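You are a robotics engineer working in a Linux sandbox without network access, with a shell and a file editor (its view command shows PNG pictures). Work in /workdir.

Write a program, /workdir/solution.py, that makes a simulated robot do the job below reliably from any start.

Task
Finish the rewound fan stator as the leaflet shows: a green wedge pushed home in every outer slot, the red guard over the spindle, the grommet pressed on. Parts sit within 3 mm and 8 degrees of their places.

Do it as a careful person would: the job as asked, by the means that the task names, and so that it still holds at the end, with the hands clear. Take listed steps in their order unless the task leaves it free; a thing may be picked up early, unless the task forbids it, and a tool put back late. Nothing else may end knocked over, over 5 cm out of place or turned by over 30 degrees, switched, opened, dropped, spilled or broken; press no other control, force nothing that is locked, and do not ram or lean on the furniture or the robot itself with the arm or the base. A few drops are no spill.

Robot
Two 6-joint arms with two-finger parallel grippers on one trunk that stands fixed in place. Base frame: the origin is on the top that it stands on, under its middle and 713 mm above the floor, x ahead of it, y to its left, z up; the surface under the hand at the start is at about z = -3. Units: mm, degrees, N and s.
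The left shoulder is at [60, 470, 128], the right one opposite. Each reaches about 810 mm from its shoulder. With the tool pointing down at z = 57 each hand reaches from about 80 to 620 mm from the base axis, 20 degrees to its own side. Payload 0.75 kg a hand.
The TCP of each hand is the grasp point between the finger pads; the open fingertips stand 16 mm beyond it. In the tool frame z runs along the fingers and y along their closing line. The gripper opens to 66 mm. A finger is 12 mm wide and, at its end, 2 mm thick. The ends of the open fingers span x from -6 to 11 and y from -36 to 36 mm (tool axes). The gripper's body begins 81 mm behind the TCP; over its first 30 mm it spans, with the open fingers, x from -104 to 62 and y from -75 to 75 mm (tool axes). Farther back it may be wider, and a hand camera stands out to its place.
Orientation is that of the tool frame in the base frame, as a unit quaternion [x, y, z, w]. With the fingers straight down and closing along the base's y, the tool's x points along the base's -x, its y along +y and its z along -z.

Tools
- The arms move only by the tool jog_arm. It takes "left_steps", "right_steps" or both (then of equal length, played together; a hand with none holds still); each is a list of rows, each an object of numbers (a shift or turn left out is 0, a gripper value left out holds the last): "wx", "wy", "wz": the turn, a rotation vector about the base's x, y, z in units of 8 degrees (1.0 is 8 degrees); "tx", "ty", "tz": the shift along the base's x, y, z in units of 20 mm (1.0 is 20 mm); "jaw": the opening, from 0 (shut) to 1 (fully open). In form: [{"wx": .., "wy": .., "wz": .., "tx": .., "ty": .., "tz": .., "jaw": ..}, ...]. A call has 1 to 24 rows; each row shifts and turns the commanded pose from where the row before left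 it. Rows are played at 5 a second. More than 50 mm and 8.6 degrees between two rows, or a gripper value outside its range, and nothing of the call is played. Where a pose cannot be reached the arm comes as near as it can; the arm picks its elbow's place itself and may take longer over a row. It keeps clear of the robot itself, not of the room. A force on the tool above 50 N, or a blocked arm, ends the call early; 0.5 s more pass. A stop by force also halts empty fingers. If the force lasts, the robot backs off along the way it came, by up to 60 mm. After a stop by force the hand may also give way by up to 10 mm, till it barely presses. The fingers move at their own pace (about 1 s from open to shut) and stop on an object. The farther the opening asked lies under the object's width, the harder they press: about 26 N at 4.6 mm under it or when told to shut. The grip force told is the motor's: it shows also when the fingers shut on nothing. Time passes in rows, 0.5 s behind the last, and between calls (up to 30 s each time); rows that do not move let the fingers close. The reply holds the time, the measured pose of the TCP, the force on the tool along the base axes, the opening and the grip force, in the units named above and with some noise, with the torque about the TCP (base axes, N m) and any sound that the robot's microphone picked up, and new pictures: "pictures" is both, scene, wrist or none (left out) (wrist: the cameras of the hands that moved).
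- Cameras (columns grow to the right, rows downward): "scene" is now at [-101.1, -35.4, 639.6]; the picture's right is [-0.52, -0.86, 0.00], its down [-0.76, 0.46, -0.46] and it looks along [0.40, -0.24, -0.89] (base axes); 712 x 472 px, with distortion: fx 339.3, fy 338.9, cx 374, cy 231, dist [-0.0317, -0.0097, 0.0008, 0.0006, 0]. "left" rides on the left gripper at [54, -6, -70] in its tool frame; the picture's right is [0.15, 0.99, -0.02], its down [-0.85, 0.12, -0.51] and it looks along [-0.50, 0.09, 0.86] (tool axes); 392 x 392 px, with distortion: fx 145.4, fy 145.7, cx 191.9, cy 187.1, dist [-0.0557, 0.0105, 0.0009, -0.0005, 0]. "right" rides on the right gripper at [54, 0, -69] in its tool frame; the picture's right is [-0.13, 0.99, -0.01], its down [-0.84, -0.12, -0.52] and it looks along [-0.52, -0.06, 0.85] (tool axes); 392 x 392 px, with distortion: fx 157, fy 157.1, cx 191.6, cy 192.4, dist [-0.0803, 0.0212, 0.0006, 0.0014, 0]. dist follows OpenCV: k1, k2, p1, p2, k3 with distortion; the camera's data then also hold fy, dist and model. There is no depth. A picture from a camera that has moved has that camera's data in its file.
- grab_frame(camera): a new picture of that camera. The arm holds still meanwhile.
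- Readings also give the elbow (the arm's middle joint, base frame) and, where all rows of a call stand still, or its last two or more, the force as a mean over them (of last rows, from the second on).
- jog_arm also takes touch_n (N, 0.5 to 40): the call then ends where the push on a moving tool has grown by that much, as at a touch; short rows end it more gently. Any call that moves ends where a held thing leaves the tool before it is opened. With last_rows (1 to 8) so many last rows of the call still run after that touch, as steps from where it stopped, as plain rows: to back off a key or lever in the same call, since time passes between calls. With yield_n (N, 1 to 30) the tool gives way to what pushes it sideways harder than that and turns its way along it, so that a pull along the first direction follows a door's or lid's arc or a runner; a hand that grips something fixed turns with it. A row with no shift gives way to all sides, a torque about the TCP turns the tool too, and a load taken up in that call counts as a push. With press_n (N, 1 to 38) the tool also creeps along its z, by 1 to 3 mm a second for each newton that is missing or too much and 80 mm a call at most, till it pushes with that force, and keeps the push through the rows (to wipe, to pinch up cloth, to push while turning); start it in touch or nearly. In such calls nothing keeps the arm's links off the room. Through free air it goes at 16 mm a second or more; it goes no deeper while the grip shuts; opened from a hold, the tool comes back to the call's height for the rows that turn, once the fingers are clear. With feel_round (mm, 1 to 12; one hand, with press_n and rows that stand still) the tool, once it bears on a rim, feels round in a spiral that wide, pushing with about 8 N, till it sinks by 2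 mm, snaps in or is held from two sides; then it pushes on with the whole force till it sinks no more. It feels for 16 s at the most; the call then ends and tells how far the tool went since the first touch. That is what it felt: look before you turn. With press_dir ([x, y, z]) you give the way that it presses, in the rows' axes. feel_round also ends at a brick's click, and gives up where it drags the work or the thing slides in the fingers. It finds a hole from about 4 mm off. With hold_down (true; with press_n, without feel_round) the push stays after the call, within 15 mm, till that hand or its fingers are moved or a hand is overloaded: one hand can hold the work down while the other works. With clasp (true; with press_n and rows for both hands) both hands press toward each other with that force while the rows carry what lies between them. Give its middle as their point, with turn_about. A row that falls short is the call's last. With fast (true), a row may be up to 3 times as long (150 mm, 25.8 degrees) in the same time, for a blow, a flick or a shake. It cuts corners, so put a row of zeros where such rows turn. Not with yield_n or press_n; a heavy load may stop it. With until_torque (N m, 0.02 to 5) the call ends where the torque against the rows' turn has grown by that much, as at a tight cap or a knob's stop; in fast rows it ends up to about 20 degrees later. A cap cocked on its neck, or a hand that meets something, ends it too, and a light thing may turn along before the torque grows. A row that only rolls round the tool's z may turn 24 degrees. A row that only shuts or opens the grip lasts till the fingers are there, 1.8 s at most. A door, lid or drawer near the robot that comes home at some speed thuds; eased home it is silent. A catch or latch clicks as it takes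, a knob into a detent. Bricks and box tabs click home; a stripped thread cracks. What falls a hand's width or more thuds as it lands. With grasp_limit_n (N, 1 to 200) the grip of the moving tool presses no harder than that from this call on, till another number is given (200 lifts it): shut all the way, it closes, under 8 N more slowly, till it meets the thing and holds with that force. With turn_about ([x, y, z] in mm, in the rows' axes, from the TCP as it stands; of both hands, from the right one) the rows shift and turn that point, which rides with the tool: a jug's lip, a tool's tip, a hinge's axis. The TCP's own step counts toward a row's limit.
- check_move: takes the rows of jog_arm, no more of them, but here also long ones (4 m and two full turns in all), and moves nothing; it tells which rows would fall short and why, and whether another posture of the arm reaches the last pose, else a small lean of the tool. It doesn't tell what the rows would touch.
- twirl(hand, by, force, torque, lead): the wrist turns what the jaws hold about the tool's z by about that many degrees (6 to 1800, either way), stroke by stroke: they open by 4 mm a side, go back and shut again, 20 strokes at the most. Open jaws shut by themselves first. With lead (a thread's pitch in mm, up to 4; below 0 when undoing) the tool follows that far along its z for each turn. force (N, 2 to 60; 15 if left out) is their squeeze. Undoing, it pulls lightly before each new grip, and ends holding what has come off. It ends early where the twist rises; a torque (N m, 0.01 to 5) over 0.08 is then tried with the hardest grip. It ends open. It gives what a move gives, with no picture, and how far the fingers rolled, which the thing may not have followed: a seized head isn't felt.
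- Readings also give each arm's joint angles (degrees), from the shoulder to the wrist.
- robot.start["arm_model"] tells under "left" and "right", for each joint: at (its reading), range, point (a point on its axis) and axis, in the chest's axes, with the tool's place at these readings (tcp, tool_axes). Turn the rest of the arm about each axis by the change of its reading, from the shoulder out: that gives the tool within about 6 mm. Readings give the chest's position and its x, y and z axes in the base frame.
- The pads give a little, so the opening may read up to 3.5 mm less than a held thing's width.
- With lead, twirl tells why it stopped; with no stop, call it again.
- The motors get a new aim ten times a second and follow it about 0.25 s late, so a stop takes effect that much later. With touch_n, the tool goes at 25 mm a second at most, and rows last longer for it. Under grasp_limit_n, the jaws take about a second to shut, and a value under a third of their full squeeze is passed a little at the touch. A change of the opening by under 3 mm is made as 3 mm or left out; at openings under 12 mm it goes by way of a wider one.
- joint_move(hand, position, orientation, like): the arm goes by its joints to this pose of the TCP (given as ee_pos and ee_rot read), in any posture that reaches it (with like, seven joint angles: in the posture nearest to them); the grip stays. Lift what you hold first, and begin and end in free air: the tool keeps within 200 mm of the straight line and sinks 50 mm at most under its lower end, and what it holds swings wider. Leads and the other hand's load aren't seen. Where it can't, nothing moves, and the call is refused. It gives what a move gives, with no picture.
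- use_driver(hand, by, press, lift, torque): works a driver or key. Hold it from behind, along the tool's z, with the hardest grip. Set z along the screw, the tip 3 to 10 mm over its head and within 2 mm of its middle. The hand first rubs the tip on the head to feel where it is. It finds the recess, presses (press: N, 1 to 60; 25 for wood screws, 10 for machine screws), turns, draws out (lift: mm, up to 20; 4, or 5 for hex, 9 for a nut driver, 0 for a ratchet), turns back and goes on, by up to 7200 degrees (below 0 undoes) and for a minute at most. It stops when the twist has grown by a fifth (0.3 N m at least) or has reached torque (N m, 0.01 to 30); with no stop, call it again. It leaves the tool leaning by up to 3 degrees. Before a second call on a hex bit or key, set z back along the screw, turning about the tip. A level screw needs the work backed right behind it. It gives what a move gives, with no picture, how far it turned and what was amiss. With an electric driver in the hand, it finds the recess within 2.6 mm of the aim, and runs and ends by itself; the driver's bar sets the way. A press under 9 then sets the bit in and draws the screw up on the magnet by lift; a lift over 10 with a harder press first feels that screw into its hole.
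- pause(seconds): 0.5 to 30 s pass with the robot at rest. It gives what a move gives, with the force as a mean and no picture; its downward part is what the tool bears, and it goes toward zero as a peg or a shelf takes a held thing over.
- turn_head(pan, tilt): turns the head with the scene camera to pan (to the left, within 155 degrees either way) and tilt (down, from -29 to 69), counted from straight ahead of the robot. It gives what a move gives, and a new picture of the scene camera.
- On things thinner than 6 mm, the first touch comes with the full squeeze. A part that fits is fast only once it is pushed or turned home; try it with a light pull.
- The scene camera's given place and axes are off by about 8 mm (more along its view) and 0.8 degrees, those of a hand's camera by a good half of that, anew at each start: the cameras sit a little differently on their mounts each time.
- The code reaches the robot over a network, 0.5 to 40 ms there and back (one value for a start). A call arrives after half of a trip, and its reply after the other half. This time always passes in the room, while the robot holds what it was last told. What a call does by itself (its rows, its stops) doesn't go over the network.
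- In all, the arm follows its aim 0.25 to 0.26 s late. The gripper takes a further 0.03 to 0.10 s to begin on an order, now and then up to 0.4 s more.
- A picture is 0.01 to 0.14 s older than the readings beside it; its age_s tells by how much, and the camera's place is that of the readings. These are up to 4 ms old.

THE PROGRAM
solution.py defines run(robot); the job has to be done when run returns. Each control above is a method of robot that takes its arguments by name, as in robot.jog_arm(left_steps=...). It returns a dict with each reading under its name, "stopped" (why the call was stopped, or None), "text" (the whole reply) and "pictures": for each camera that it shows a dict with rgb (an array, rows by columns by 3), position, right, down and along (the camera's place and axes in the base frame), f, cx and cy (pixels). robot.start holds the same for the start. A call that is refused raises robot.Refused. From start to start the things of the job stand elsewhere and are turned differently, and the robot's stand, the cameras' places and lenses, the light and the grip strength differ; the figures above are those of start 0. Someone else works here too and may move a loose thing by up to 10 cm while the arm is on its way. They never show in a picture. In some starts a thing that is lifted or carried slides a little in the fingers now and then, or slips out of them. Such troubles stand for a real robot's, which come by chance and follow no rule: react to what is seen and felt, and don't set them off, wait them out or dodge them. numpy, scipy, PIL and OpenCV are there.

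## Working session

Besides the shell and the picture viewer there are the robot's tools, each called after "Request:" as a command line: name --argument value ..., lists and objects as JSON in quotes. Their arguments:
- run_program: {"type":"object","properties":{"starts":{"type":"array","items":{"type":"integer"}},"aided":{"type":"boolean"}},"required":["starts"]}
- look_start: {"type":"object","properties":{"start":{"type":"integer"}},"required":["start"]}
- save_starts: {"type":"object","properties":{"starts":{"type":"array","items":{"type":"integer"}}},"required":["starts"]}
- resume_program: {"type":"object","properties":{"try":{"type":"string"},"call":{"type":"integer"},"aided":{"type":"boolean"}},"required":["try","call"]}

Start 0 reads:
time_s: 0.0
left_ee_pos: [396.6, 469.9, 291.9]
left_ee_rot: [0.003, 1.0, 0.002, -0.005]
left_wrist_force: [0.5, 0.8, 0.1]
left_ft_torque: [0.02, -0.04, -0.01]
left_opening: 66.1
left_grip_force: 0.1
left_joint angles: [0.1, -2.8, 0.0, 81.1, -0.2, 102.4, -0.3]
left_elbow: [105.1, 469.9, 430.9]
right_ee_pos: [323.0, -315.2, 296.0]
right_ee_rot: [0.0, 1.0, -0.003, -0.003]
right_wrist_force: [-0.8, 0.0, 0.1]
right_ft_torque: [0.04, 0.0, -0.02]
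right_opening: 66.1
right_grip_force: 0.0
right_joint angles: [30.5, -8.6, 0.0, 86.6, -0.1, 102.6, 30.5]
right_elbow: [71.9, -463.0, 434.1]
chest position: [-0.0, -0.0, 128.1]
chest axes: [[1.0, -0.0004, 0.0], [0.0004, 1.0, 0.0], [0.0, 0.0, 1.0]]
head pan, tilt: [-31.1, 62.4]
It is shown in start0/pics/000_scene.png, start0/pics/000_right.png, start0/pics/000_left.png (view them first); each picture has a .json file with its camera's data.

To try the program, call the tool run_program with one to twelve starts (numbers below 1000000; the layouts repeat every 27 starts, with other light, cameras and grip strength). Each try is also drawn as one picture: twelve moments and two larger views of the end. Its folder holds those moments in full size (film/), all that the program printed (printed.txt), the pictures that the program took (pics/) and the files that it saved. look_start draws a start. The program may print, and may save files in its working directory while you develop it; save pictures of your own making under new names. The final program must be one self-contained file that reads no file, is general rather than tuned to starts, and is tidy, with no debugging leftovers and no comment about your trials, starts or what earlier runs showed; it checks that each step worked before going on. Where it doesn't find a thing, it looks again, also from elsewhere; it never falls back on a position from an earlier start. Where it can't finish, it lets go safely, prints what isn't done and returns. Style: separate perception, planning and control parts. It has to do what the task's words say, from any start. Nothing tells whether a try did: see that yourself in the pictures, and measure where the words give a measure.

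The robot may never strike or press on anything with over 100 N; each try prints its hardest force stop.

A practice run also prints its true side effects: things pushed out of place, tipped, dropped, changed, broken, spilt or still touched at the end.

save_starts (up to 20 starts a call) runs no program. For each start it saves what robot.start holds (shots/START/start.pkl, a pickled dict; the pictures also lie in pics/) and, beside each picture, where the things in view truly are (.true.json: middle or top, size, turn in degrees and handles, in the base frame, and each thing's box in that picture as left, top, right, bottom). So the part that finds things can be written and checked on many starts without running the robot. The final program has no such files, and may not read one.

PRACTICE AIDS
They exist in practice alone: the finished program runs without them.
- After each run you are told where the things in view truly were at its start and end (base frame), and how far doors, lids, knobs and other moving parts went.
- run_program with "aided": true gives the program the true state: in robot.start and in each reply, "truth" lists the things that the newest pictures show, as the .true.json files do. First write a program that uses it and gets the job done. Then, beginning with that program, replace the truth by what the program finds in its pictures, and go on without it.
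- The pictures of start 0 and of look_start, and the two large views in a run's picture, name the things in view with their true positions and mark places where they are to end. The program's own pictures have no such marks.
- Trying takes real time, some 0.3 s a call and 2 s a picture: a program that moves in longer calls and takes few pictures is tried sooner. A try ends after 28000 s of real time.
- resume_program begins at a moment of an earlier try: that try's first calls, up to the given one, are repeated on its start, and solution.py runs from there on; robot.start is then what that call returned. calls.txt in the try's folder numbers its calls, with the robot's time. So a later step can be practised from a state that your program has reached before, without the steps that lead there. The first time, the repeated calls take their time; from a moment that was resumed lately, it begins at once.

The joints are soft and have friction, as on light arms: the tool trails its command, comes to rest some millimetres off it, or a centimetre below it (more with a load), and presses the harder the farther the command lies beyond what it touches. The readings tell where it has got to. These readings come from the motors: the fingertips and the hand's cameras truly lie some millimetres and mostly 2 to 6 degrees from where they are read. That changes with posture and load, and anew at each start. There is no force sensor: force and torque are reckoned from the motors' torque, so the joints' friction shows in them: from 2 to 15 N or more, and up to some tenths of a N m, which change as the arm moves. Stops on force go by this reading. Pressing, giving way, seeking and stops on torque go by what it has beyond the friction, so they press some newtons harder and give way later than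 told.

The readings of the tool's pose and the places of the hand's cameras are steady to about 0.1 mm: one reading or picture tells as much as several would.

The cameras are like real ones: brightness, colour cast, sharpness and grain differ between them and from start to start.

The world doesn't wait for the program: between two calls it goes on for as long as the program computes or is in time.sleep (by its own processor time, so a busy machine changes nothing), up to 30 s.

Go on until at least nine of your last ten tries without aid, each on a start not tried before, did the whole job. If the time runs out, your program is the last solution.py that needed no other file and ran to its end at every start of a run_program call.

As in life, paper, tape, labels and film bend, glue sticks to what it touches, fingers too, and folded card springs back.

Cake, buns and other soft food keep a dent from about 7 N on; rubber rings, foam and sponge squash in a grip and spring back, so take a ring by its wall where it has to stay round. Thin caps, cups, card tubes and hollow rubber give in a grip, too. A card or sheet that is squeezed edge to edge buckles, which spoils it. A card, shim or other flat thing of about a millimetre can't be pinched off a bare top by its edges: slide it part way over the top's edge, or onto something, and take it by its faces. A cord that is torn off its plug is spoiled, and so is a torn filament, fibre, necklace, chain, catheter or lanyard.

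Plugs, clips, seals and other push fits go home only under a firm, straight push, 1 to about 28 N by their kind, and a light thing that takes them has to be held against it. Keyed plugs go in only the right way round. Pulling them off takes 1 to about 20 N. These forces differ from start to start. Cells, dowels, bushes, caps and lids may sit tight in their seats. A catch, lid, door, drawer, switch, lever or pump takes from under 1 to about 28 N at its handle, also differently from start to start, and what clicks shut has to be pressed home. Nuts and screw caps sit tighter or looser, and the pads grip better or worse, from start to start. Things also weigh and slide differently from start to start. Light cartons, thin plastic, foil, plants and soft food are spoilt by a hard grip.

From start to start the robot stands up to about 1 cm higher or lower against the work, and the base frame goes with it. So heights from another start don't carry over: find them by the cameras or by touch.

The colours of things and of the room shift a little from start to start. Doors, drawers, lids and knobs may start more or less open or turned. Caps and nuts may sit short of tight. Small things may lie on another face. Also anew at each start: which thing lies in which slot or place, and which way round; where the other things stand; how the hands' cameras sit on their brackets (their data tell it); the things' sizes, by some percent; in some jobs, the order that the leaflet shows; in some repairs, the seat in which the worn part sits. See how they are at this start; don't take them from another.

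```bash
cd /workdir; ls -laR . | head -50; cat start0/pics/*.json; nproc; free -g; python3 -V
```

```text
.:
total 16
drwxr-xr-x  4 agent agent 4096 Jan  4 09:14 .
drwxr-xr-x 22 root  root  4096 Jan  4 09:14 ..
drwxr-xr-x  2 agent agent 4096 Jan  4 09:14 pics
drwxr-xr-x  3 agent agent 4096 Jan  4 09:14 start0

./pics:
total 8
drwxr-xr-x 2 agent agent 4096 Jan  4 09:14 .
drwxr-xr-x 4 agent agent 4096 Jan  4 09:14 ..

./start0:
total 12
drwxr-xr-x 3 agent agent 4096 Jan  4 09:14 .
drwxr-xr-x 4 agent agent 4096 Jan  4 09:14 ..
drwxr-xr-x 2 agent agent 4096 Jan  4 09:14 pics

./start0/pics:
total 984
drwxr-xr-x 2 agent agent   4096 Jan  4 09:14 .
drwxr-xr-x 3 agent agent   4096 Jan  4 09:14 ..
-rw-r--r-- 1 agent agent    273 Jan  1  1970 000_left.json
-rw-r--r-- 1 agent agent 213668 Jan  1  1970 000_left.png
-rw-r--r-- 1 agent agent    275 Jan  1  1970 000_right.json
-rw-r--r-- 1 agent agent 237347 Jan  1  1970 000_right.png
-rw-r--r-- 1 agent agent    276 Jan  1  1970 000_scene.json
-rw-r--r-- 1 agent agent 532380 Jan  1  1970 000_scene.png
{"position": [342.6, 465.3, 361.6], "right": [-0.1475, 0.9889, 0.0189], "down": [0.8572, 0.1183, 0.5013], "along": [0.4934, 0.0901, -0.865], "f": 145.4, "cx": 191.9, "cy": 187.1, "fy": 145.7, "dist": [-0.0557, 0.0105, 0.0009, -0.0005, 0], "model": "radial", "age_s": 0.088}{"position": [270.5, -315.0, 365.6], "right": [0.1309, 0.9914, 0.0054], "down": [0.8468, -0.1146, 0.5195], "along": [0.5155, -0.0634, -0.8545], "f": 157.0, "cx": 191.6, "cy": 192.4, "fy": 157.1, "dist": [-0.0803, 0.0212, 0.0006, 0.0014, 0], "model": "radial", "age_s": 0.099}{"position": [-101.1, -35.4, 639.6], "right": [-0.5168, -0.8561, 0.0], "down": [-0.7584, 0.4578, -0.4639], "along": [0.3972, -0.2397, -0.8859], "f": 339.3, "cx": 374.0, "cy": 231.0, "fy": 338.9, "dist":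 [-0.0317, -0.0097, 0.0008, 0.0006, 0], "model": "radial", "age_s": 0.084}2
               total        used        free      shared  buff/cache   available
Mem:               3           0           3           0           0           3
Swap:              0           0           0
Python 3.13.15
```

View /workdir/start0/pics/000_scene.png

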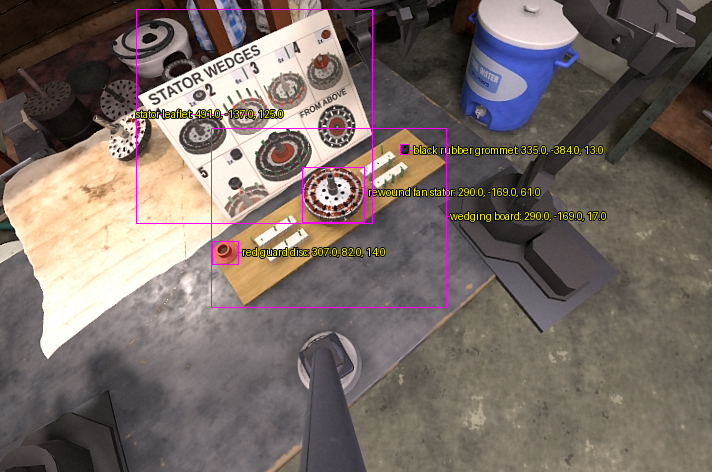

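View /workdir/start0/pics/000_right.png

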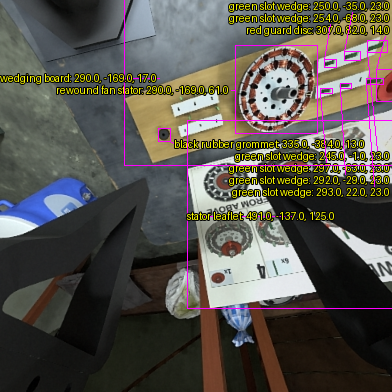

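View /workdir/start0/pics/000_left.png

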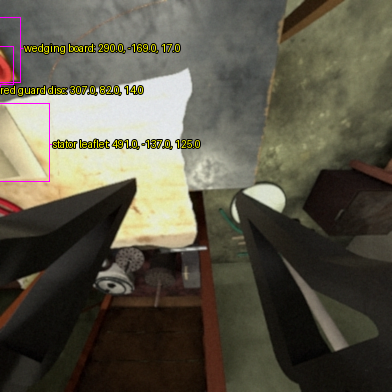

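Request:
save_starts --starts '[0,1,2,3,4,5,6,7,8,9,10,11]'

```text
shots/0: start.pkl, pics/000_scene.true.json, pics/000_right.true.json, pics/000_left.true.json
shots/1: start.pkl, pics/000_scene.true.json, pics/000_right.true.json, pics/000_left.true.json
shots/2: start.pkl, pics/000_scene.true.json, pics/000_right.true.json, pics/000_left.true.json
shots/3: start.pkl, pics/000_scene.true.json, pics/000_right.true.json, pics/000_left.true.json
shots/4: start.pkl, pics/000_scene.true.json, pics/000_right.true.json, pics/000_left.true.json
shots/5: start.pkl, pics/000_scene.true.json, pics/000_right.true.json, pics/000_left.true.json
shots/6: start.pkl, pics/000_scene.true.json, pics/000_right.true.json, pics/000_left.true.json
shots/7: start.pkl, pics/000_scene.true.json, pics/000_right.true.json, pics/000_left.true.json
shots/8: start.pkl, pics/000_scene.true.json, pics/000_right.true.json, pics/000_left.true.json
shots/9: start.pkl, pics/000_scene.true.json, pics/000_right.true.json, pics/000_left.true.json
shots/10: start.pkl, pics/000_scene.true.json, pics/000_right.true.json, pics/000_left.true.json
shots/11: start.pkl, pics/000_scene.true.json, pics/000_right.true.json, pics/000_left.true.json
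```

Request:
look_start --start 1

```text
time_s: 0.0
left_ee_pos: [396.5, 469.5, 269.0]
left_ee_rot: [-0.001, 1.0, 0.001, -0.006]
left_wrist_force: [0.9, 0.5, 1.0]
left_ft_torque: [0.0, 0.0, -0.02]
left_opening: 65.9
left_grip_force: 0.0
left_joint angles: [0.1, -3.5, 0.0, 86.3, -0.1, 97.9, 0.2]
left_elbow: [101.0, 470.0, 431.1]
right_ee_pos: [288.3, -398.6, 273.2]
right_ee_rot: [0.0, 1.0, -0.003, -0.003]
right_wrist_force: [0.8, 0.1, 0.3]
right_ft_torque: [0.0, 0.02, 0.0]
right_opening: 65.9
right_grip_force: 0.1
right_joint angles: [17.5, -21.7, 0.0, 103.2, -0.1, 99.0, 17.4]
right_elbow: [7.1, -487.0, 429.1]
chest position: [0.1, -0.1, 128.1]
chest axes: [[1.0, 0.0, 0.0], [0.0, 1.0, 0.0], [0.0, 0.0, 1.0]]
head pan, tilt: [-14.4, 67.9]
pictures: runs/002_start1/pics/000_scene.png, runs/002_start1/pics/000_right.png, runs/002_start1/pics/000_left.png
```

```bash
cd /workdir; cat shots/0/pics/*.true.json; echo; python3 -c "
import pickle
d=pickle.load(open('shots/0/start.pkl','rb'))
for k,v in d.items():
    if k!='pictures': print(k, v)
for k,v in d['pictures'].items(): print(k,{a:(b if a!='rgb' else b.shape) for a,b in v.items()})
"; pip list 2>/dev/null
```

```text
{"time_s": 0.0, "things": [{"name": "red guard disc", "centre": [307.0, 82.0, 14.0], "size": [54.0, 54.0, 17.0], "yaw": -140.0, "tilt": 0, "foot_top_z": [6.0, 23.0], "box": [-14, 46, 13, 84]}, {"name": "black rubber grommet", "centre": [335.0, -384.0, 13.0], "size": [23.0, 23.0, 15.0], "yaw": -68.0, "tilt": 0, "foot_top_z": [6.0, 21.0]}, {"name": "green slot wedge", "centre": [254.0, -68.0, 23.0], "size": [2.0, 6.0, 33.0], "yaw": -82.0, "tilt": 0, "foot_top_z": [6.0, 39.0]}, {"name": "green slot wedge", "centre": [250.0, -35.0, 23.0], "size": [2.0, 6.0, 33.0], "yaw": 96.0, "tilt": 0, "foot_top_z": [6.0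, 39.0]}, {"name": "green slot wedge", "centre": [245.0, -1.0, 23.0], "size": [2.0, 6.0, 33.0], "yaw": 98.0, "tilt": 0, "foot_top_z": [6.0, 39.0]}, {"name": "green slot wedge", "centre": [297.0, -63.0, 23.0], "size": [2.0, 6.0, 33.0], "yaw": -82.0, "tilt": 0, "foot_top_z": [6.0, 39.0]}, {"name": "green slot wedge", "centre": [292.0, -29.0, 23.0], "size": [2.0, 6.0, 33.0], "yaw": 96.0, "tilt": 2, "foot_top_z": [6.0, 39.0]}, {"name": "green slot wedge", "centre": [293.0, 22.0, 23.0], "size": [2.0, 6.0, 33.0], "yaw": 96.0, "tilt": 0, "foot_top_z": [6.0, 39.0]}, {"name": "rewound fan stator", "centre": [290.0, -169.0, 61.0], "size": [128.0, 128.0, 94.0], "yaw": -82.0, "tilt": 0, "foot_top_z": [14.0, 108.0]}, {"name": "stator leaflet", "centre": [491.0, -137.0, 125.0], "size": [401.0, 184.0, 253.0], "yaw": -82.0, "tilt": 0, "foot_top_z": [-2.0, 252.0], "box": [-14, 103, 49, 181]}, {"name": "wedging board", "centre": [290.0, -169.0, 17.0], "size": [544.0, 146.0, 40.0], "yaw": -82.0, "tilt": 0, "foot_top_z": [-3.0, 37.0], "box": [-17, 17, 20, 82]}]}{"time_s": 0.0, "things": [{"name": "red guard disc", "centre": [307.0, 82.0, 14.0], "size": [54.0, 54.0, 17.0], "yaw": -140.0, "tilt": 0, "foot_top_z": [6.0, 23.0], "box": [376, 69, 395, 101]}, {"name": "black rubber grommet", "centre": [335.0, -384.0, 13.0], "size": [23.0, 23.0, 15.0], "yaw": -68.0, "tilt": 0, "foot_top_z": [6.0, 21.0], "box": [158, 128, 170, 141]}, {"name": "green slot wedge", "centre": [254.0, -68.0, 23.0], "size": [2.0, 6.0, 33.0], "yaw": -82.0, "tilt": 0, "foot_top_z": [6.0, 39.0], "box": [324, 59, 336, 67]}, {"name": "green slot wedge", "centre": [250.0, -35.0, 23.0], "size": [2.0, 6.0, 33.0], "yaw": 96.0, "tilt": 0, "foot_top_z": [6.0, 39.0], "box": [344, 51, 360, 60]}, {"name": "green slot wedge", "centre":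 [245.0, -1.0, 23.0], "size": [2.0, 6.0, 33.0], "yaw": 98.0, "tilt": 0, "foot_top_z": [6.0, 39.0], "box": [367, 40, 387, 52]}, {"name": "green slot wedge", "centre": [297.0, -63.0, 23.0], "size": [2.0, 6.0, 33.0], "yaw": -82.0, "tilt": 0, "foot_top_z": [6.0, 39.0], "box": [320, 88, 332, 93]}, {"name": "green slot wedge", "centre": [292.0, -29.0, 23.0], "size": [2.0, 6.0, 33.0], "yaw": 96.0, "tilt": 2, "foot_top_z": [6.0, 39.0], "box": [340, 83, 351, 88]}, {"name": "green slot wedge", "centre": [293.0, 22.0, 23.0], "size": [2.0, 6.0, 33.0], "yaw": 96.0, "tilt": 0, "foot_top_z": [6.0, 39.0], "box": [366, 78, 383, 84]}, {"name": "rewound fan stator", "centre": [290.0, -169.0, 61.0], "size": [128.0, 128.0, 94.0], "yaw": -82.0, "tilt": 0, "foot_top_z": [14.0, 108.0], "box": [235, 45, 317, 133]}, {"name": "stator leaflet", "centre": [491.0, -137.0, 125.0], "size": [401.0, 184.0, 253.0], "yaw": -82.0, "tilt": 0, "foot_top_z": [-2.0, 252.0], "box": [187, 120, 395, 308]}, {"name": "wedging board", "centre": [290.0, -169.0, 17.0], "size": [544.0, 146.0, 40.0], "yaw": -82.0, "tilt": 0, "foot_top_z": [-3.0, 37.0], "box": [124, -10, 407, 165]}]}{"time_s": 0.0, "things": [{"name": "red guard disc", "centre": [307.0, 82.0, 14.0], "size": [54.0, 54.0, 17.0], "yaw": -140.0, "tilt": 0, "foot_top_z": [6.0, 23.0], "box": [212, 241, 238, 264]}, {"name": "black rubber grommet", "centre": [335.0, -384.0, 13.0], "size": [23.0, 23.0, 15.0], "yaw": -68.0, "tilt": 0, "foot_top_z": [6.0, 21.0], "box": [400, 144, 409, 154]}, {"name": "green slot wedge", "centre": [254.0, -68.0, 23.0], "size": [2.0, 6.0, 33.0], "yaw": -82.0, "tilt": 0, "foot_top_z": [6.0, 39.0]}, {"name": "green slot wedge", "centre": [250.0, -35.0, 23.0], "size": [2.0, 6.0, 33.0], "yaw": 96.0, "tilt": 0, "foot_top_z": [6.0, 39.0]},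 {"name": "green slot wedge", "centre": [245.0, -1.0, 23.0], "size": [2.0, 6.0, 33.0], "yaw": 98.0, "tilt": 0, "foot_top_z": [6.0, 39.0]}, {"name": "green slot wedge", "centre": [297.0, -63.0, 23.0], "size": [2.0, 6.0, 33.0], "yaw": -82.0, "tilt": 0, "foot_top_z": [6.0, 39.0]}, {"name": "green slot wedge", "centre": [292.0, -29.0, 23.0], "size": [2.0, 6.0, 33.0], "yaw": 96.0, "tilt": 2, "foot_top_z": [6.0, 39.0]}, {"name": "green slot wedge", "centre": [293.0, 22.0, 23.0], "size": [2.0, 6.0, 33.0], "yaw": 96.0, "tilt": 0, "foot_top_z": [6.0, 39.0]}, {"name": "rewound fan stator", "centre": [290.0, -169.0, 61.0], "size": [128.0, 128.0, 94.0], "yaw": -82.0, "tilt": 0, "foot_top_z": [14.0, 108.0], "box": [302, 167, 364, 222]}, {"name": "stator leaflet", "centre": [491.0, -137.0, 125.0], "size": [401.0, 184.0, 253.0], "yaw": -82.0, "tilt": 0, "foot_top_z": [-2.0, 252.0], "box": [136, 9, 372, 223]}, {"name": "wedging board", "centre": [290.0, -169.0, 17.0], "size": [544.0, 146.0, 40.0], "yaw": -82.0, "tilt": 0, "foot_top_z": [-3.0, 37.0], "box": [211, 128, 446, 307]}]}
stopped None
text time_s: 0.0
left_ee_pos: [396.6, 469.9, 291.9]
left_ee_rot: [0.003, 1.0, 0.002, -0.005]
left_wrist_force: [0.5, 0.8, 0.1]
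left_ft_torque: [0.02, -0.04, -0.01]
left_opening: 66.1
left_grip_force: 0.1
left_joint angles: [0.1, -2.8, 0.0, 81.1, -0.2, 102.4, -0.3]
left_elbow: [105.1, 469.9, 430.9]
right_ee_pos: [323.0, -315.2, 296.0]
right_ee_rot: [0.0, 1.0, -0.003, -0.003]
right_wrist_force: [-0.8, 0.0, 0.1]
right_ft_torque: [0.04, 0.0, -0.02]
right_opening: 66.1
right_grip_force: 0.0
right_joint angles: [30.5, -8.6, 0.0, 86.6, -0.1, 102.6, 30.5]
right_elbow: [71.9, -463.0, 434.1]
chest position: [-0.0, -0.0, 128.1]
chest axes: [[1.0, -0.0004, 0.0], [0.0004, 1.0, 0.0], [0.0, 0.0, 1.0]]
head pan, tilt: [-31.1, 62.4]
time_s 0.0
left_ee_pos [396.6, 469.9, 291.9]
left_ee_rot [0.003, 1.0, 0.002, -0.005]
left_wrist_force [0.5, 0.8, 0.1]
left_ft_torque [0.02, -0.04, -0.01]
left_opening 66.1
left_grip_force 0.1
left_joint angles [0.1, -2.8, 0.0, 81.1, -0.2, 102.4, -0.3]
left_elbow [105.1, 469.9, 430.9]
right_ee_pos [323.0, -315.2, 296.0]
right_ee_rot [0.0, 1.0, -0.003, -0.003]
right_wrist_force [-0.8, 0.0, 0.1]
right_ft_torque [0.04, 0.0, -0.02]
right_opening 66.1
right_grip_force 0.0
right_joint angles [30.5, -8.6, 0.0, 86.6, -0.1, 102.6, 30.5]
right_elbow [71.9, -463.0, 434.1]
chest position [-0.0, -0.0, 128.1]
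chest axes [[1.0, -0.0004, 0.0], [0.0004, 1.0, 0.0], [0.0, 0.0, 1.0]]
head pan, tilt [-31.1, 62.4]
arm_model {'left': {'at': [0.06, -2.78, 0.01, 81.06, -0.17, 102.39, -0.28], 'range': [[-175.0, 175.0], [-104.0, 70.0], [0.0, 0.0], [2.0, 178.0], [-175.0, 175.0], [-105.0, 126.0], [-175.0, 175.0]], 'point': [[60.0, 470.0, -48.0], [60.0, 470.0, 0.0], [60.0, 470.0, 0.0], [104.9, 469.9, 302.6], [300.8, 469.7, 343.2], [398.7, 469.6, 363.5], [397.4, 469.9, 258.8]], 'axis': [[0.0, 0.0, -1.0], [0.0011, 1.0, 0.0], [0.0, 0.0, 0.0], [0.0011, 1.0, 0.0], [-0.9792, 0.0011, -0.2031], [0.0005, 1.0, 0.0029], [0.0118, -0.0029, 0.9999]], 'slides': [False, False, False, False, False, False, False], 'tcp': [396.4, 470.2, 163.8], 'tool_axes': [[-0.9999, 0.0045, 0.011], [0.0046, 1.0, 0.0029], [-0.011, 0.0029, -0.9999]]}, 'right': {'at': [30.54, -8.59, 0.0, 86.64, -0.07, 102.56, 30.47], 'range': [[-175.0, 175.0], [-104.0, 70.0], [0.0, 0.0], [2.0, 178.0], [-175.0, 175.0], [-105.0, 126.0], [-175.0, 175.0]], 'point': [[60.0, -470.0, -48.0], [60.0, -470.0, 0.0], [60.0, -470.0, 0.0], [72.1, -462.8, 305.6], [240.6, -363.4, 347.0], [324.9, -313.7, 367.7], [324.0, -314.4, 263.0]], 'axis': [[0.0, 0.0, 1.0], [-0.5081, 0.8613, 0.0], [0.0, 0.0, 0.0], [-0.5081, 0.8613, 0.0], [0.8426, 0.4971, 0.2071], [-0.5079, 0.8614, -0.0012], [-0.0086, -0.0064, -0.9999]], 'slides': [False, False, False, False, False, False, False], 'tcp': [323.3, -315.0, 168.0], 'tool_axes': [[-1.0, -0.0001, 0.0078], [-0.0001, 1.0, -0.0064], [-0.0078, -0.0064, -0.9999]]}}
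scene {'position': array([-101.1,  -35.4,  639.6]), 'right': array([-0.5168, -0.8561,  0.    ]), 'down': array([-0.7584,  0.4578, -0.4639]), 'along': array([ 0.3972, -0.2397, -0.8859]), 'f': 339.3, 'cx': 374.0, 'cy': 231.0, 'fy': 338.9, 'dist': array([-0.0317, -0.0097,  0.0008,  0.0006,  0.    ]), 'model': 'radial', 'age_s': 0.084, 'rgb': (472, 712, 3)}
right {'position': array([ 270.5, -315. ,  365.6]), 'right': array([0.1309, 0.9914, 0.0054]), 'down': array([ 0.8468, -0.1146,  0.5195]), 'along': array([ 0.5155, -0.0634, -0.8545]), 'f': 157.0, 'cx': 191.6, 'cy': 192.4, 'fy': 157.1, 'dist': array([-0.0803,  0.0212,  0.0006,  0.0014,  0.    ]), 'model': 'radial', 'age_s': 0.099, 'rgb': (392, 392, 3)}
left {'position': array([342.6, 465.3, 361.6]), 'right': array([-0.1475,  0.9889,  0.0189]), 'down': array([0.8572, 0.1183, 0.5013]), 'along': array([ 0.4934,  0.0901, -0.865 ]), 'f': 145.4, 'cx': 191.9, 'cy': 187.1, 'fy': 145.7, 'dist': array([-0.0557,  0.0105,  0.0009, -0.0005,  0.    ]), 'model': 'radial', 'age_s': 0.088, 'rgb': (392, 392, 3)}
```

View /workdir/runs/002_start1/pics/000_scene.png

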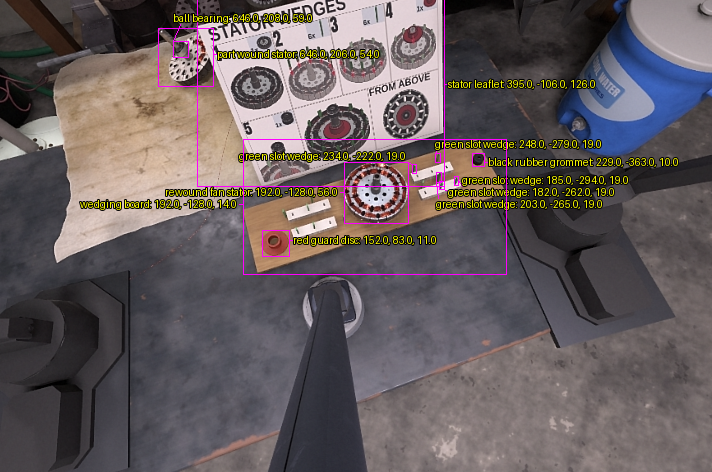

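```bash
cd /workdir; mkdir -p dev; cat > dev/tab.py <<'E'
import json,glob,sys,pickle
for s in sorted(int(p.split('/')[1]) for p in glob.glob('shots/*')):
    T={}
    for f in glob.glob(f'shots/{s}/pics/*.true.json'):
        for t in json.load(open(f))['things']:
            T[(t['name'],tuple(t['centre']))]=t
    d=pickle.load(open(f'shots/{s}/start.pkl','rb'))
    print('---',s,d['left_ee_pos'],d['right_ee_pos'],d['head pan, tilt'], d['arm_model']['left']['point'][0], d['arm_model']['right']['point'][0])
    for k in sorted(T):
        t=T[k]
        print('  ',t['name'],t.get('centre'),t['size'],t['yaw'],t['tilt'],t['foot_top_z'],{a:b for a,b in t.items() if a not in('name','centre','size','yaw','tilt','foot_top_z','box')})
E
python3 dev/tab.py
python3 -c "
from PIL import Image
im=Image.open('shots/1/pics/000_scene.png').crop((190,0,520,280)); im.resize((1320,1120),Image.LANCZOS).save('dev/z1.png')
im=Image.open('shots/0/pics/000_scene.png').crop((130,0,460,310)); im.resize((1320,1240),Image.LANCZOS).save('dev/z0.png')
"
```

```text
--- 0 [396.6, 469.9, 291.9] [323.0, -315.2, 296.0] [-31.1, 62.4] [60.0, 470.0, -48.0] [60.0, -470.0, -48.0]
   black rubber grommet [335.0, -384.0, 13.0] [23.0, 23.0, 15.0] -68.0 0 [6.0, 21.0] {}
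   green slot wedge [245.0, -1.0, 23.0] [2.0, 6.0, 33.0] 98.0 0 [6.0, 39.0] {}
   green slot wedge [250.0, -35.0, 23.0] [2.0, 6.0, 33.0] 96.0 0 [6.0, 39.0] {}
   green slot wedge [254.0, -68.0, 23.0] [2.0, 6.0, 33.0] -82.0 0 [6.0, 39.0] {}
   green slot wedge [292.0, -29.0, 23.0] [2.0, 6.0, 33.0] 96.0 2 [6.0, 39.0] {}
   green slot wedge [293.0, 22.0, 23.0] [2.0, 6.0, 33.0] 96.0 0 [6.0, 39.0] {}
   green slot wedge [297.0, -63.0, 23.0] [2.0, 6.0, 33.0] -82.0 0 [6.0, 39.0] {}
   red guard disc [307.0, 82.0, 14.0] [54.0, 54.0, 17.0] -140.0 0 [6.0, 23.0] {}
   rewound fan stator [290.0, -169.0, 61.0] [128.0, 128.0, 94.0] -82.0 0 [14.0, 108.0] {}
   stator leaflet [491.0, -137.0, 125.0] [401.0, 184.0, 253.0] -82.0 0 [-2.0, 252.0] {}
   wedging board [290.0, -169.0, 17.0] [544.0, 146.0, 40.0] -82.0 0 [-3.0, 37.0] {}
--- 1 [396.5, 469.5, 269.0] [288.3, -398.6, 273.2] [-14.4, 67.9] [60.0, 470.0, -48.0] [60.0, -470.0, -48.0]
   ball bearing [646.0, 208.0, 59.0] [34.0, 34.0, 11.0] -85.0 21 [47.0, 71.0] {}
   black rubber grommet [229.0, -363.0, 10.0] [22.0, 22.0, 14.0] 61.0 0 [3.0, 17.0] {}
   green slot wedge [182.0, -262.0, 19.0] [2.0, 6.0, 32.0] -85.0 0 [3.0, 35.0] {}
   green slot wedge [185.0, -294.0, 19.0] [2.0, 6.0, 32.0] 95.0 0 [3.0, 35.0] {}
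   green slot wedge [194.0, -227.0, 19.0] [2.0, 6.0, 32.0] -130.0 0 [3.0, 35.0] {}
   green slot wedge [203.0, -265.0, 19.0] [2.0, 6.0, 32.0] 89.0 0 [3.0, 35.0] {}
   green slot wedge [234.0, -222.0, 19.0] [2.0, 6.0, 32.0] 111.0 0 [3.0, 35.0] {}
   green slot wedge [248.0, -279.0, 19.0] [2.0, 6.0, 32.0] 85.0 0 [3.0, 35.0] {}
   part wound stator [646.0, 206.0, 54.0] [128.0, 128.0, 119.0] -85.0 21 [-27.0, 135.0] {}
   red guard disc [152.0, 83.0, 11.0] [52.0, 52.0, 16.0] 162.0 0 [3.0, 19.0] {}
   rewound fan stator [192.0, -128.0, 56.0] [122.0, 122.0, 90.0] -85.0 0 [11.0, 101.0] {}
   stator leaflet [395.0, -106.0, 126.0] [411.0, 188.0, 260.0] -85.0 0 [-4.0, 256.0] {}
   wedging board [192.0, -128.0, 14.0] [519.0, 139.0, 38.0] -85.0 0 [-5.0, 33.0] {}
--- 2 [344.5, 85.8, 248.4] [305.7, -178.8, 250.4] [-5.9, 56.1] [60.0, 470.0, -48.0] [60.0, -470.0, -48.0]
   black rubber grommet [332.0, -332.0, 11.0] [23.0, 23.0, 14.0] -81.0 0 [4.0, 19.0] {}
   green slot wedge [249.0, 67.0, 20.0] [2.0, 6.0, 32.0] -56.0 1 [4.0, 37.0] {}
   green slot wedge [260.0, 18.0, 20.0] [2.0, 6.0, 32.0] 105.0 1 [4.0, 37.0] {}
   green slot wedge [265.0, -15.0, 20.0] [2.0, 6.0, 32.0] 99.0 1 [4.0, 37.0] {}
   green slot wedge [286.0, -235.0, 20.0] [2.0, 6.0, 32.0] 116.0 1 [4.0, 37.0] {}
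   green slot wedge [299.0, 76.0, 20.0] [2.0, 6.0, 32.0] 96.0 1 [4.0, 37.0] {}
   green slot wedge [301.0, 25.0, 20.0] [2.0, 6.0, 32.0] 99.0 1 [4.0, 37.0] {}
   green slot wedge [307.0, -24.0, 20.0] [2.0, 6.0, 32.0] -116.0 1 [4.0, 37.0] {}
   green slot wedge [322.0, -274.0, 20.0] [2.0, 6.0, 32.0] -48.0 1 [4.0, 37.0] {}
   green slot wedge [324.0, -243.0, 20.0] [2.0, 6.0, 32.0] -89.0 1 [4.0, 37.0] {}
   green slot wedge [339.0, -211.0, 20.0] [2.0, 6.0, 32.0] 99.0 1 [4.0, 37.0] {}
   green slot wedge [344.0, -244.0, 20.0] [2.0, 6.0, 32.0] -73.0 0 [4.0, 37.0] {}
   red guard disc [291.0, 150.0, 12.0] [53.0, 53.0, 16.0] -152.0 0 [4.0, 20.0] {}
   rewound fan stator [302.0, -113.0, 58.0] [126.0, 126.0, 92.0] -81.0 0 [12.0, 104.0] {}
   stator leaflet [503.0, -76.0, 128.0] [417.0, 191.0, 263.0] -81.0 0 [-3.0, 260.0] {}
   wedging board [302.0, -113.0, 15.0] [533.0, 143.0, 39.0] -81.0 0 [-4.0, 35.0] {}
--- 3 [396.9, 469.3, 301.6] [347.2, -410.2, 305.8] [-7.2, 67.2] [60.0, 470.0, -48.0] [60.0, -470.0, -48.0]
   black rubber grommet [284.0, -436.0, 11.0] [23.0, 23.0, 14.0] 80.0 0 [4.0, 18.0] {}
   green slot wedge [230.0, -360.0, 20.0] [2.0, 6.0, 33.0] 106.0 0 [4.0, 37.0] {}
   green slot wedge [242.0, -310.0, 20.0] [2.0, 6.0, 33.0] 108.0 0 [4.0, 37.0] {}
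   green slot wedge [249.0, -90.0, 20.0] [2.0, 6.0, 33.0] -96.0 0 [4.0, 37.0] {}
   green slot wedge [249.0, -31.0, 20.0] [2.0, 6.0, 33.0] 122.0 0 [4.0, 37.0] {}
   green slot wedge [269.0, -114.0, 20.0] [2.0, 6.0, 33.0] 93.0 0 [4.0, 37.0] {}
   green slot wedge [273.0, -324.0, 20.0] [2.0, 6.0, 33.0] -65.0 0 [4.0, 37.0] {}
   green slot wedge [279.0, -357.0, 20.0] [2.0, 6.0, 33.0] 103.0 0 [4.0, 37.0] {}
   green slot wedge [291.0, -123.0, 20.0] [2.0, 6.0, 33.0] 98.0 0 [4.0, 37.0] {}
   green slot wedge [291.0, -90.0, 20.0] [2.0, 6.0, 33.0] 84.0 0 [4.0, 37.0] {}
   green slot wedge [298.0, -35.0, 20.0] [2.0, 6.0, 33.0] -84.0 0 [4.0, 37.0] {}
   red guard disc [294.0, 17.0, 12.0] [54.0, 54.0, 16.0] 68.0 0 [4.0, 20.0] {}
   rewound fan stator [271.0, -227.0, 58.0] [127.0, 127.0, 93.0] -90.0 0 [12.0, 105.0] {}
   stator leaflet [474.0, -221.0, 121.0] [395.0, 181.0, 250.0] -90.0 0 [-4.0, 246.0] {}
   wedging board [271.0, -227.0, 15.0] [538.0, 144.0, 39.0] -90.0 0 [-5.0, 35.0] {}
--- 4 [395.8, 470.4, 269.9] [322.4, -413.0, 273.8] [-37.0, 52.0] [60.0, 470.0, -48.0] [60.0, -470.0, -48.0]
   black rubber grommet [212.0, -416.0, 9.0] [23.0, 23.0, 14.0] -132.0 0 [2.0, 16.0] {}
   green slot wedge [229.0, -336.0, 18.0] [2.0, 6.0, 33.0] -115.0 0 [2.0, 35.0] {}
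   green slot wedge [249.0, -293.0, 18.0] [2.0, 6.0, 33.0] -103.0 0 [2.0, 35.0] {}
   green slot wedge [264.0, -85.0, 18.0] [2.0, 6.0, 33.0] 78.0 0 [2.0, 35.0] {}
   green slot wedge [266.0, -52.0, 18.0] [2.0, 6.0, 33.0] 92.0 0 [2.0, 35.0] {}
   green slot wedge [275.0, -294.0, 18.0] [2.0, 6.0, 33.0] -125.0 0 [2.0, 35.0] {}
   green slot wedge [309.0, -55.0, 18.0] [2.0, 6.0, 33.0] 86.0 0 [2.0, 35.0] {}
   green slot wedge [311.0, -22.0, 18.0] [2.0, 6.0, 33.0] 86.0 2 [2.0, 35.0] {}
   red guard disc [322.0, 30.0, 10.0] [54.0, 54.0, 16.0] 60.0 0 [2.0, 18.0] {}
   rewound fan stator [278.0, -190.0, 56.0] [127.0, 127.0, 93.0] -94.0 0 [10.0, 103.0] {}
   stator leaflet [481.0, -200.0, 122.0] [405.0, 186.0, 256.0] -94.0 0 [-6.0, 250.0] {}
   wedging board [278.0, -190.0, 13.0] [540.0, 145.0, 39.0] -94.0 0 [-7.0, 33.0] {}
--- 5 [300.1, 469.8, 311.6] [368.0, -431.3, 315.5] [-28.2, 61.1] [60.0, 470.0, -48.0] [60.0, -470.0, -48.0]
   black rubber grommet [257.0, -338.0, 7.0] [23.0, 23.0, 15.0] -36.0 0 [0.0, 14.0] {}
   green slot wedge [157.0, 1.0, 16.0] [2.0, 6.0, 33.0] 97.0 0 [0.0, 33.0] {}
   green slot wedge [167.0, 35.0, 16.0] [2.0, 6.0, 33.0] 89.0 0 [0.0, 33.0] {}
   green slot wedge [173.0, -246.0, 16.0] [2.0, 6.0, 33.0] 97.0 0 [0.0, 33.0] {}
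   green slot wedge [177.0, -13.0, 16.0] [2.0, 6.0, 33.0] 81.0 0 [0.0, 33.0] {}
   green slot wedge [200.0, 6.0, 16.0] [2.0, 6.0, 33.0] 96.0 0 [0.0, 33.0] {}
   green slot wedge [208.0, -277.0, 16.0] [2.0, 6.0, 33.0] -78.0 0 [0.0, 33.0] {}
   green slot wedge [211.0, 30.0, 16.0] [2.0, 6.0, 33.0] -86.0 0 [0.0, 33.0] {}
   green slot wedge [215.0, -239.0, 16.0] [2.0, 6.0, 33.0] 86.0 0 [0.0, 33.0] {}
   green slot wedge [216.0, -293.0, 16.0] [2.0, 6.0, 33.0] 108.0 0 [0.0, 33.0] {}
   green slot wedge [234.0, -271.0, 16.0] [2.0, 6.0, 33.0] -84.0 2 [0.0, 33.0] {}
   green slot wedge [256.0, -308.0, 16.0] [2.0, 6.0, 33.0] -98.0 0 [0.0, 33.0] {}
   red guard disc [179.0, 99.0, 8.0] [55.0, 55.0, 17.0] -68.0 0 [0.0, 16.0] {}
   rewound fan stator [196.0, -135.0, 55.0] [129.0, 129.0, 95.0] -83.0 0 [7.0, 102.0] {}
   stator leaflet [397.0, -106.0, 116.0] [394.0, 181.0, 249.0] -83.0 0 [-8.0, 241.0] {}
--- 6 [288.3, 36.4, 254.2] [330.8, -256.2, 256.6] [-10.5, 62.1] [60.0, 470.0, -48.0] [60.0, -470.0, -48.0]
   black rubber grommet [215.0, -355.0, 14.0] [24.0, 24.0, 15.0] -25.0 0 [7.0, 22.0] {}
   green slot wedge [159.0, -223.0, 24.0] [3.0, 6.0, 35.0] 84.0 0 [7.0, 41.0] {}
   green slot wedge [163.0, -301.0, 24.0] [3.0, 6.0, 35.0] 92.0 0 [7.0, 41.0] {}
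   green slot wedge [174.0, 84.0, 24.0] [3.0, 6.0, 35.0] 81.0 0 [7.0, 41.0] {}
   green slot wedge [177.0, -7.0, 24.0] [3.0, 6.0, 35.0] 97.0 0 [7.0, 41.0] {}
   green slot wedge [190.0, -262.0, 24.0] [3.0, 6.0, 35.0] -92.0 0 [7.0, 41.0] {}
   green slot wedge [191.0, 23.0, 24.0] [3.0, 6.0, 35.0] 67.0 0 [7.0, 41.0] {}
   green slot wedge [234.0, -260.0, 24.0] [3.0, 6.0, 35.0] 89.0 0 [7.0, 41.0] {}
   green slot wedge [236.0, -295.0, 24.0] [3.0, 6.0, 35.0] -91.0 0 [7.0, 41.0] {}
   green slot wedge [236.0, -27.0, 24.0] [3.0, 6.0, 35.0] 105.0 0 [7.0, 41.0] {}
   green slot wedge [237.0, 28.0, 24.0] [3.0, 6.0, 35.0] -113.0 0 [7.0, 41.0] {}
   green slot wedge [251.0, -210.0, 24.0] [3.0, 6.0, 35.0] -98.0 0 [7.0, 41.0] {}
   red guard disc [201.0, 133.0, 15.0] [57.0, 57.0, 17.0] -17.0 0 [7.0, 24.0] {}
   rewound fan stator [205.0, -116.0, 64.0] [134.0, 134.0, 99.0] -87.0 0 [15.0, 113.0] {}
   stator leaflet [408.0, -104.0, 127.0] [409.0, 187.0, 258.0] -87.0 0 [-2.0, 256.0] {}
   wedging board [205.0, -116.0, 18.0] [569.0, 153.0, 42.0] -87.0 0 [-3.0, 39.0] {}
--- 7 [397.0, 469.8, 307.3] [271.2, -229.3, 310.3] [-0.4, 58.5] [60.0, 470.0, -48.0] [60.0, -470.0, -48.0]
   black rubber grommet [303.0, -362.0, 12.0] [23.0, 23.0, 14.0] -52.0 0 [5.0, 19.0] {}
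   green slot wedge [268.0, -255.0, 21.0] [2.0, 6.0, 32.0] 95.0 0 [5.0, 37.0] {}
   green slot wedge [316.0, 43.0, 21.0] [2.0, 6.0, 32.0] 86.0 0 [5.0, 37.0] {}
   green slot wedge [317.0, -329.0, 21.0] [2.0, 6.0, 32.0] 102.0 0 [5.0, 37.0] {}
   green slot wedge [325.0, 1.0, 21.0] [2.0, 6.0, 32.0] -78.0 0 [5.0, 37.0] {}
   green slot wedge [339.0, -234.0, 21.0] [2.0, 6.0, 32.0] -59.0 0 [5.0, 37.0] {}
   red guard disc [290.0, 93.0, 13.0] [53.0, 53.0, 16.0] -77.0 0 [5.0, 21.0] {}
   rewound fan stator [297.0, -140.0, 58.0] [125.0, 125.0, 92.0] -87.0 0 [12.0, 104.0] {}
   stator leaflet [485.0, -169.0, 124.0] [402.0, 184.0, 254.0] -85.0 0 [-3.0, 251.0] {}
   wedging board [297.0, -140.0, 16.0] [530.0, 142.0, 39.0] -87.0 0 [-4.0, 35.0] {}
--- 8 [396.4, 469.7, 286.0] [298.8, -291.8, 292.0] [-15.7, 65.1] [60.0, 470.0, -48.0] [60.0, -470.0, -48.0]
   black rubber grommet [279.0, -411.0, 16.0] [24.0, 24.0, 15.0] -130.0 0 [8.0, 24.0] {}
   green slot wedge [242.0, -289.0, 26.0] [3.0, 6.0, 35.0] -64.0 0 [8.0, 43.0] {}
   green slot wedge [249.0, -3.0, 26.0] [3.0, 6.0, 35.0] -96.0 0 [8.0, 43.0] {}
   green slot wedge [257.0, -53.0, 26.0] [3.0, 6.0, 35.0] 113.0 0 [8.0, 43.0] {}
   green slot wedge [292.0, 34.0, 26.0] [3.0, 6.0, 35.0] -92.0 0 [8.0, 43.0] {}
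   green slot wedge [293.0, -2.0, 26.0] [3.0, 6.0, 35.0] 94.0 0 [8.0, 43.0] {}
   green slot wedge [309.0, -36.0, 26.0] [3.0, 6.0, 35.0] 83.0 0 [8.0, 43.0] {}
   red guard disc [249.0, 94.0, 17.0] [57.0, 57.0, 17.0] 142.0 0 [8.0, 26.0] {}
   rewound fan stator [276.0, -148.0, 66.0] [134.0, 134.0, 99.0] -88.0 0 [16.0, 115.0] {}
   stator leaflet [480.0, -135.0, 127.0] [401.0, 184.0, 254.0] -88.0 0 [0.0, 254.0] {}
   wedging board [276.0, -148.0, 20.0] [569.0, 152.0, 42.0] -88.0 0 [-1.0, 41.0] {}
--- 9 [395.9, 471.1, 247.2] [416.1, -364.3, 251.3] [-3.1, 55.1] [60.0, 470.0, -48.0] [60.0, -470.0, -48.0]
   black rubber grommet [216.0, -342.0, 12.0] [23.0, 23.0, 14.0] -166.0 0 [4.0, 19.0] {}Traceback (most recent call last):
  File "/workdir/dev/tab.py", line 11, in <module>
    print('  ',t['name'],t.get('centre'),t['size'],t['yaw'],t['tilt'],t['foot_top_z'],{a:b for a,b in t.items() if a not in('name','centre','size','yaw','tilt','foot_top_z','box')})
                                         ~^^^^^^^^
KeyError: 'size'
```

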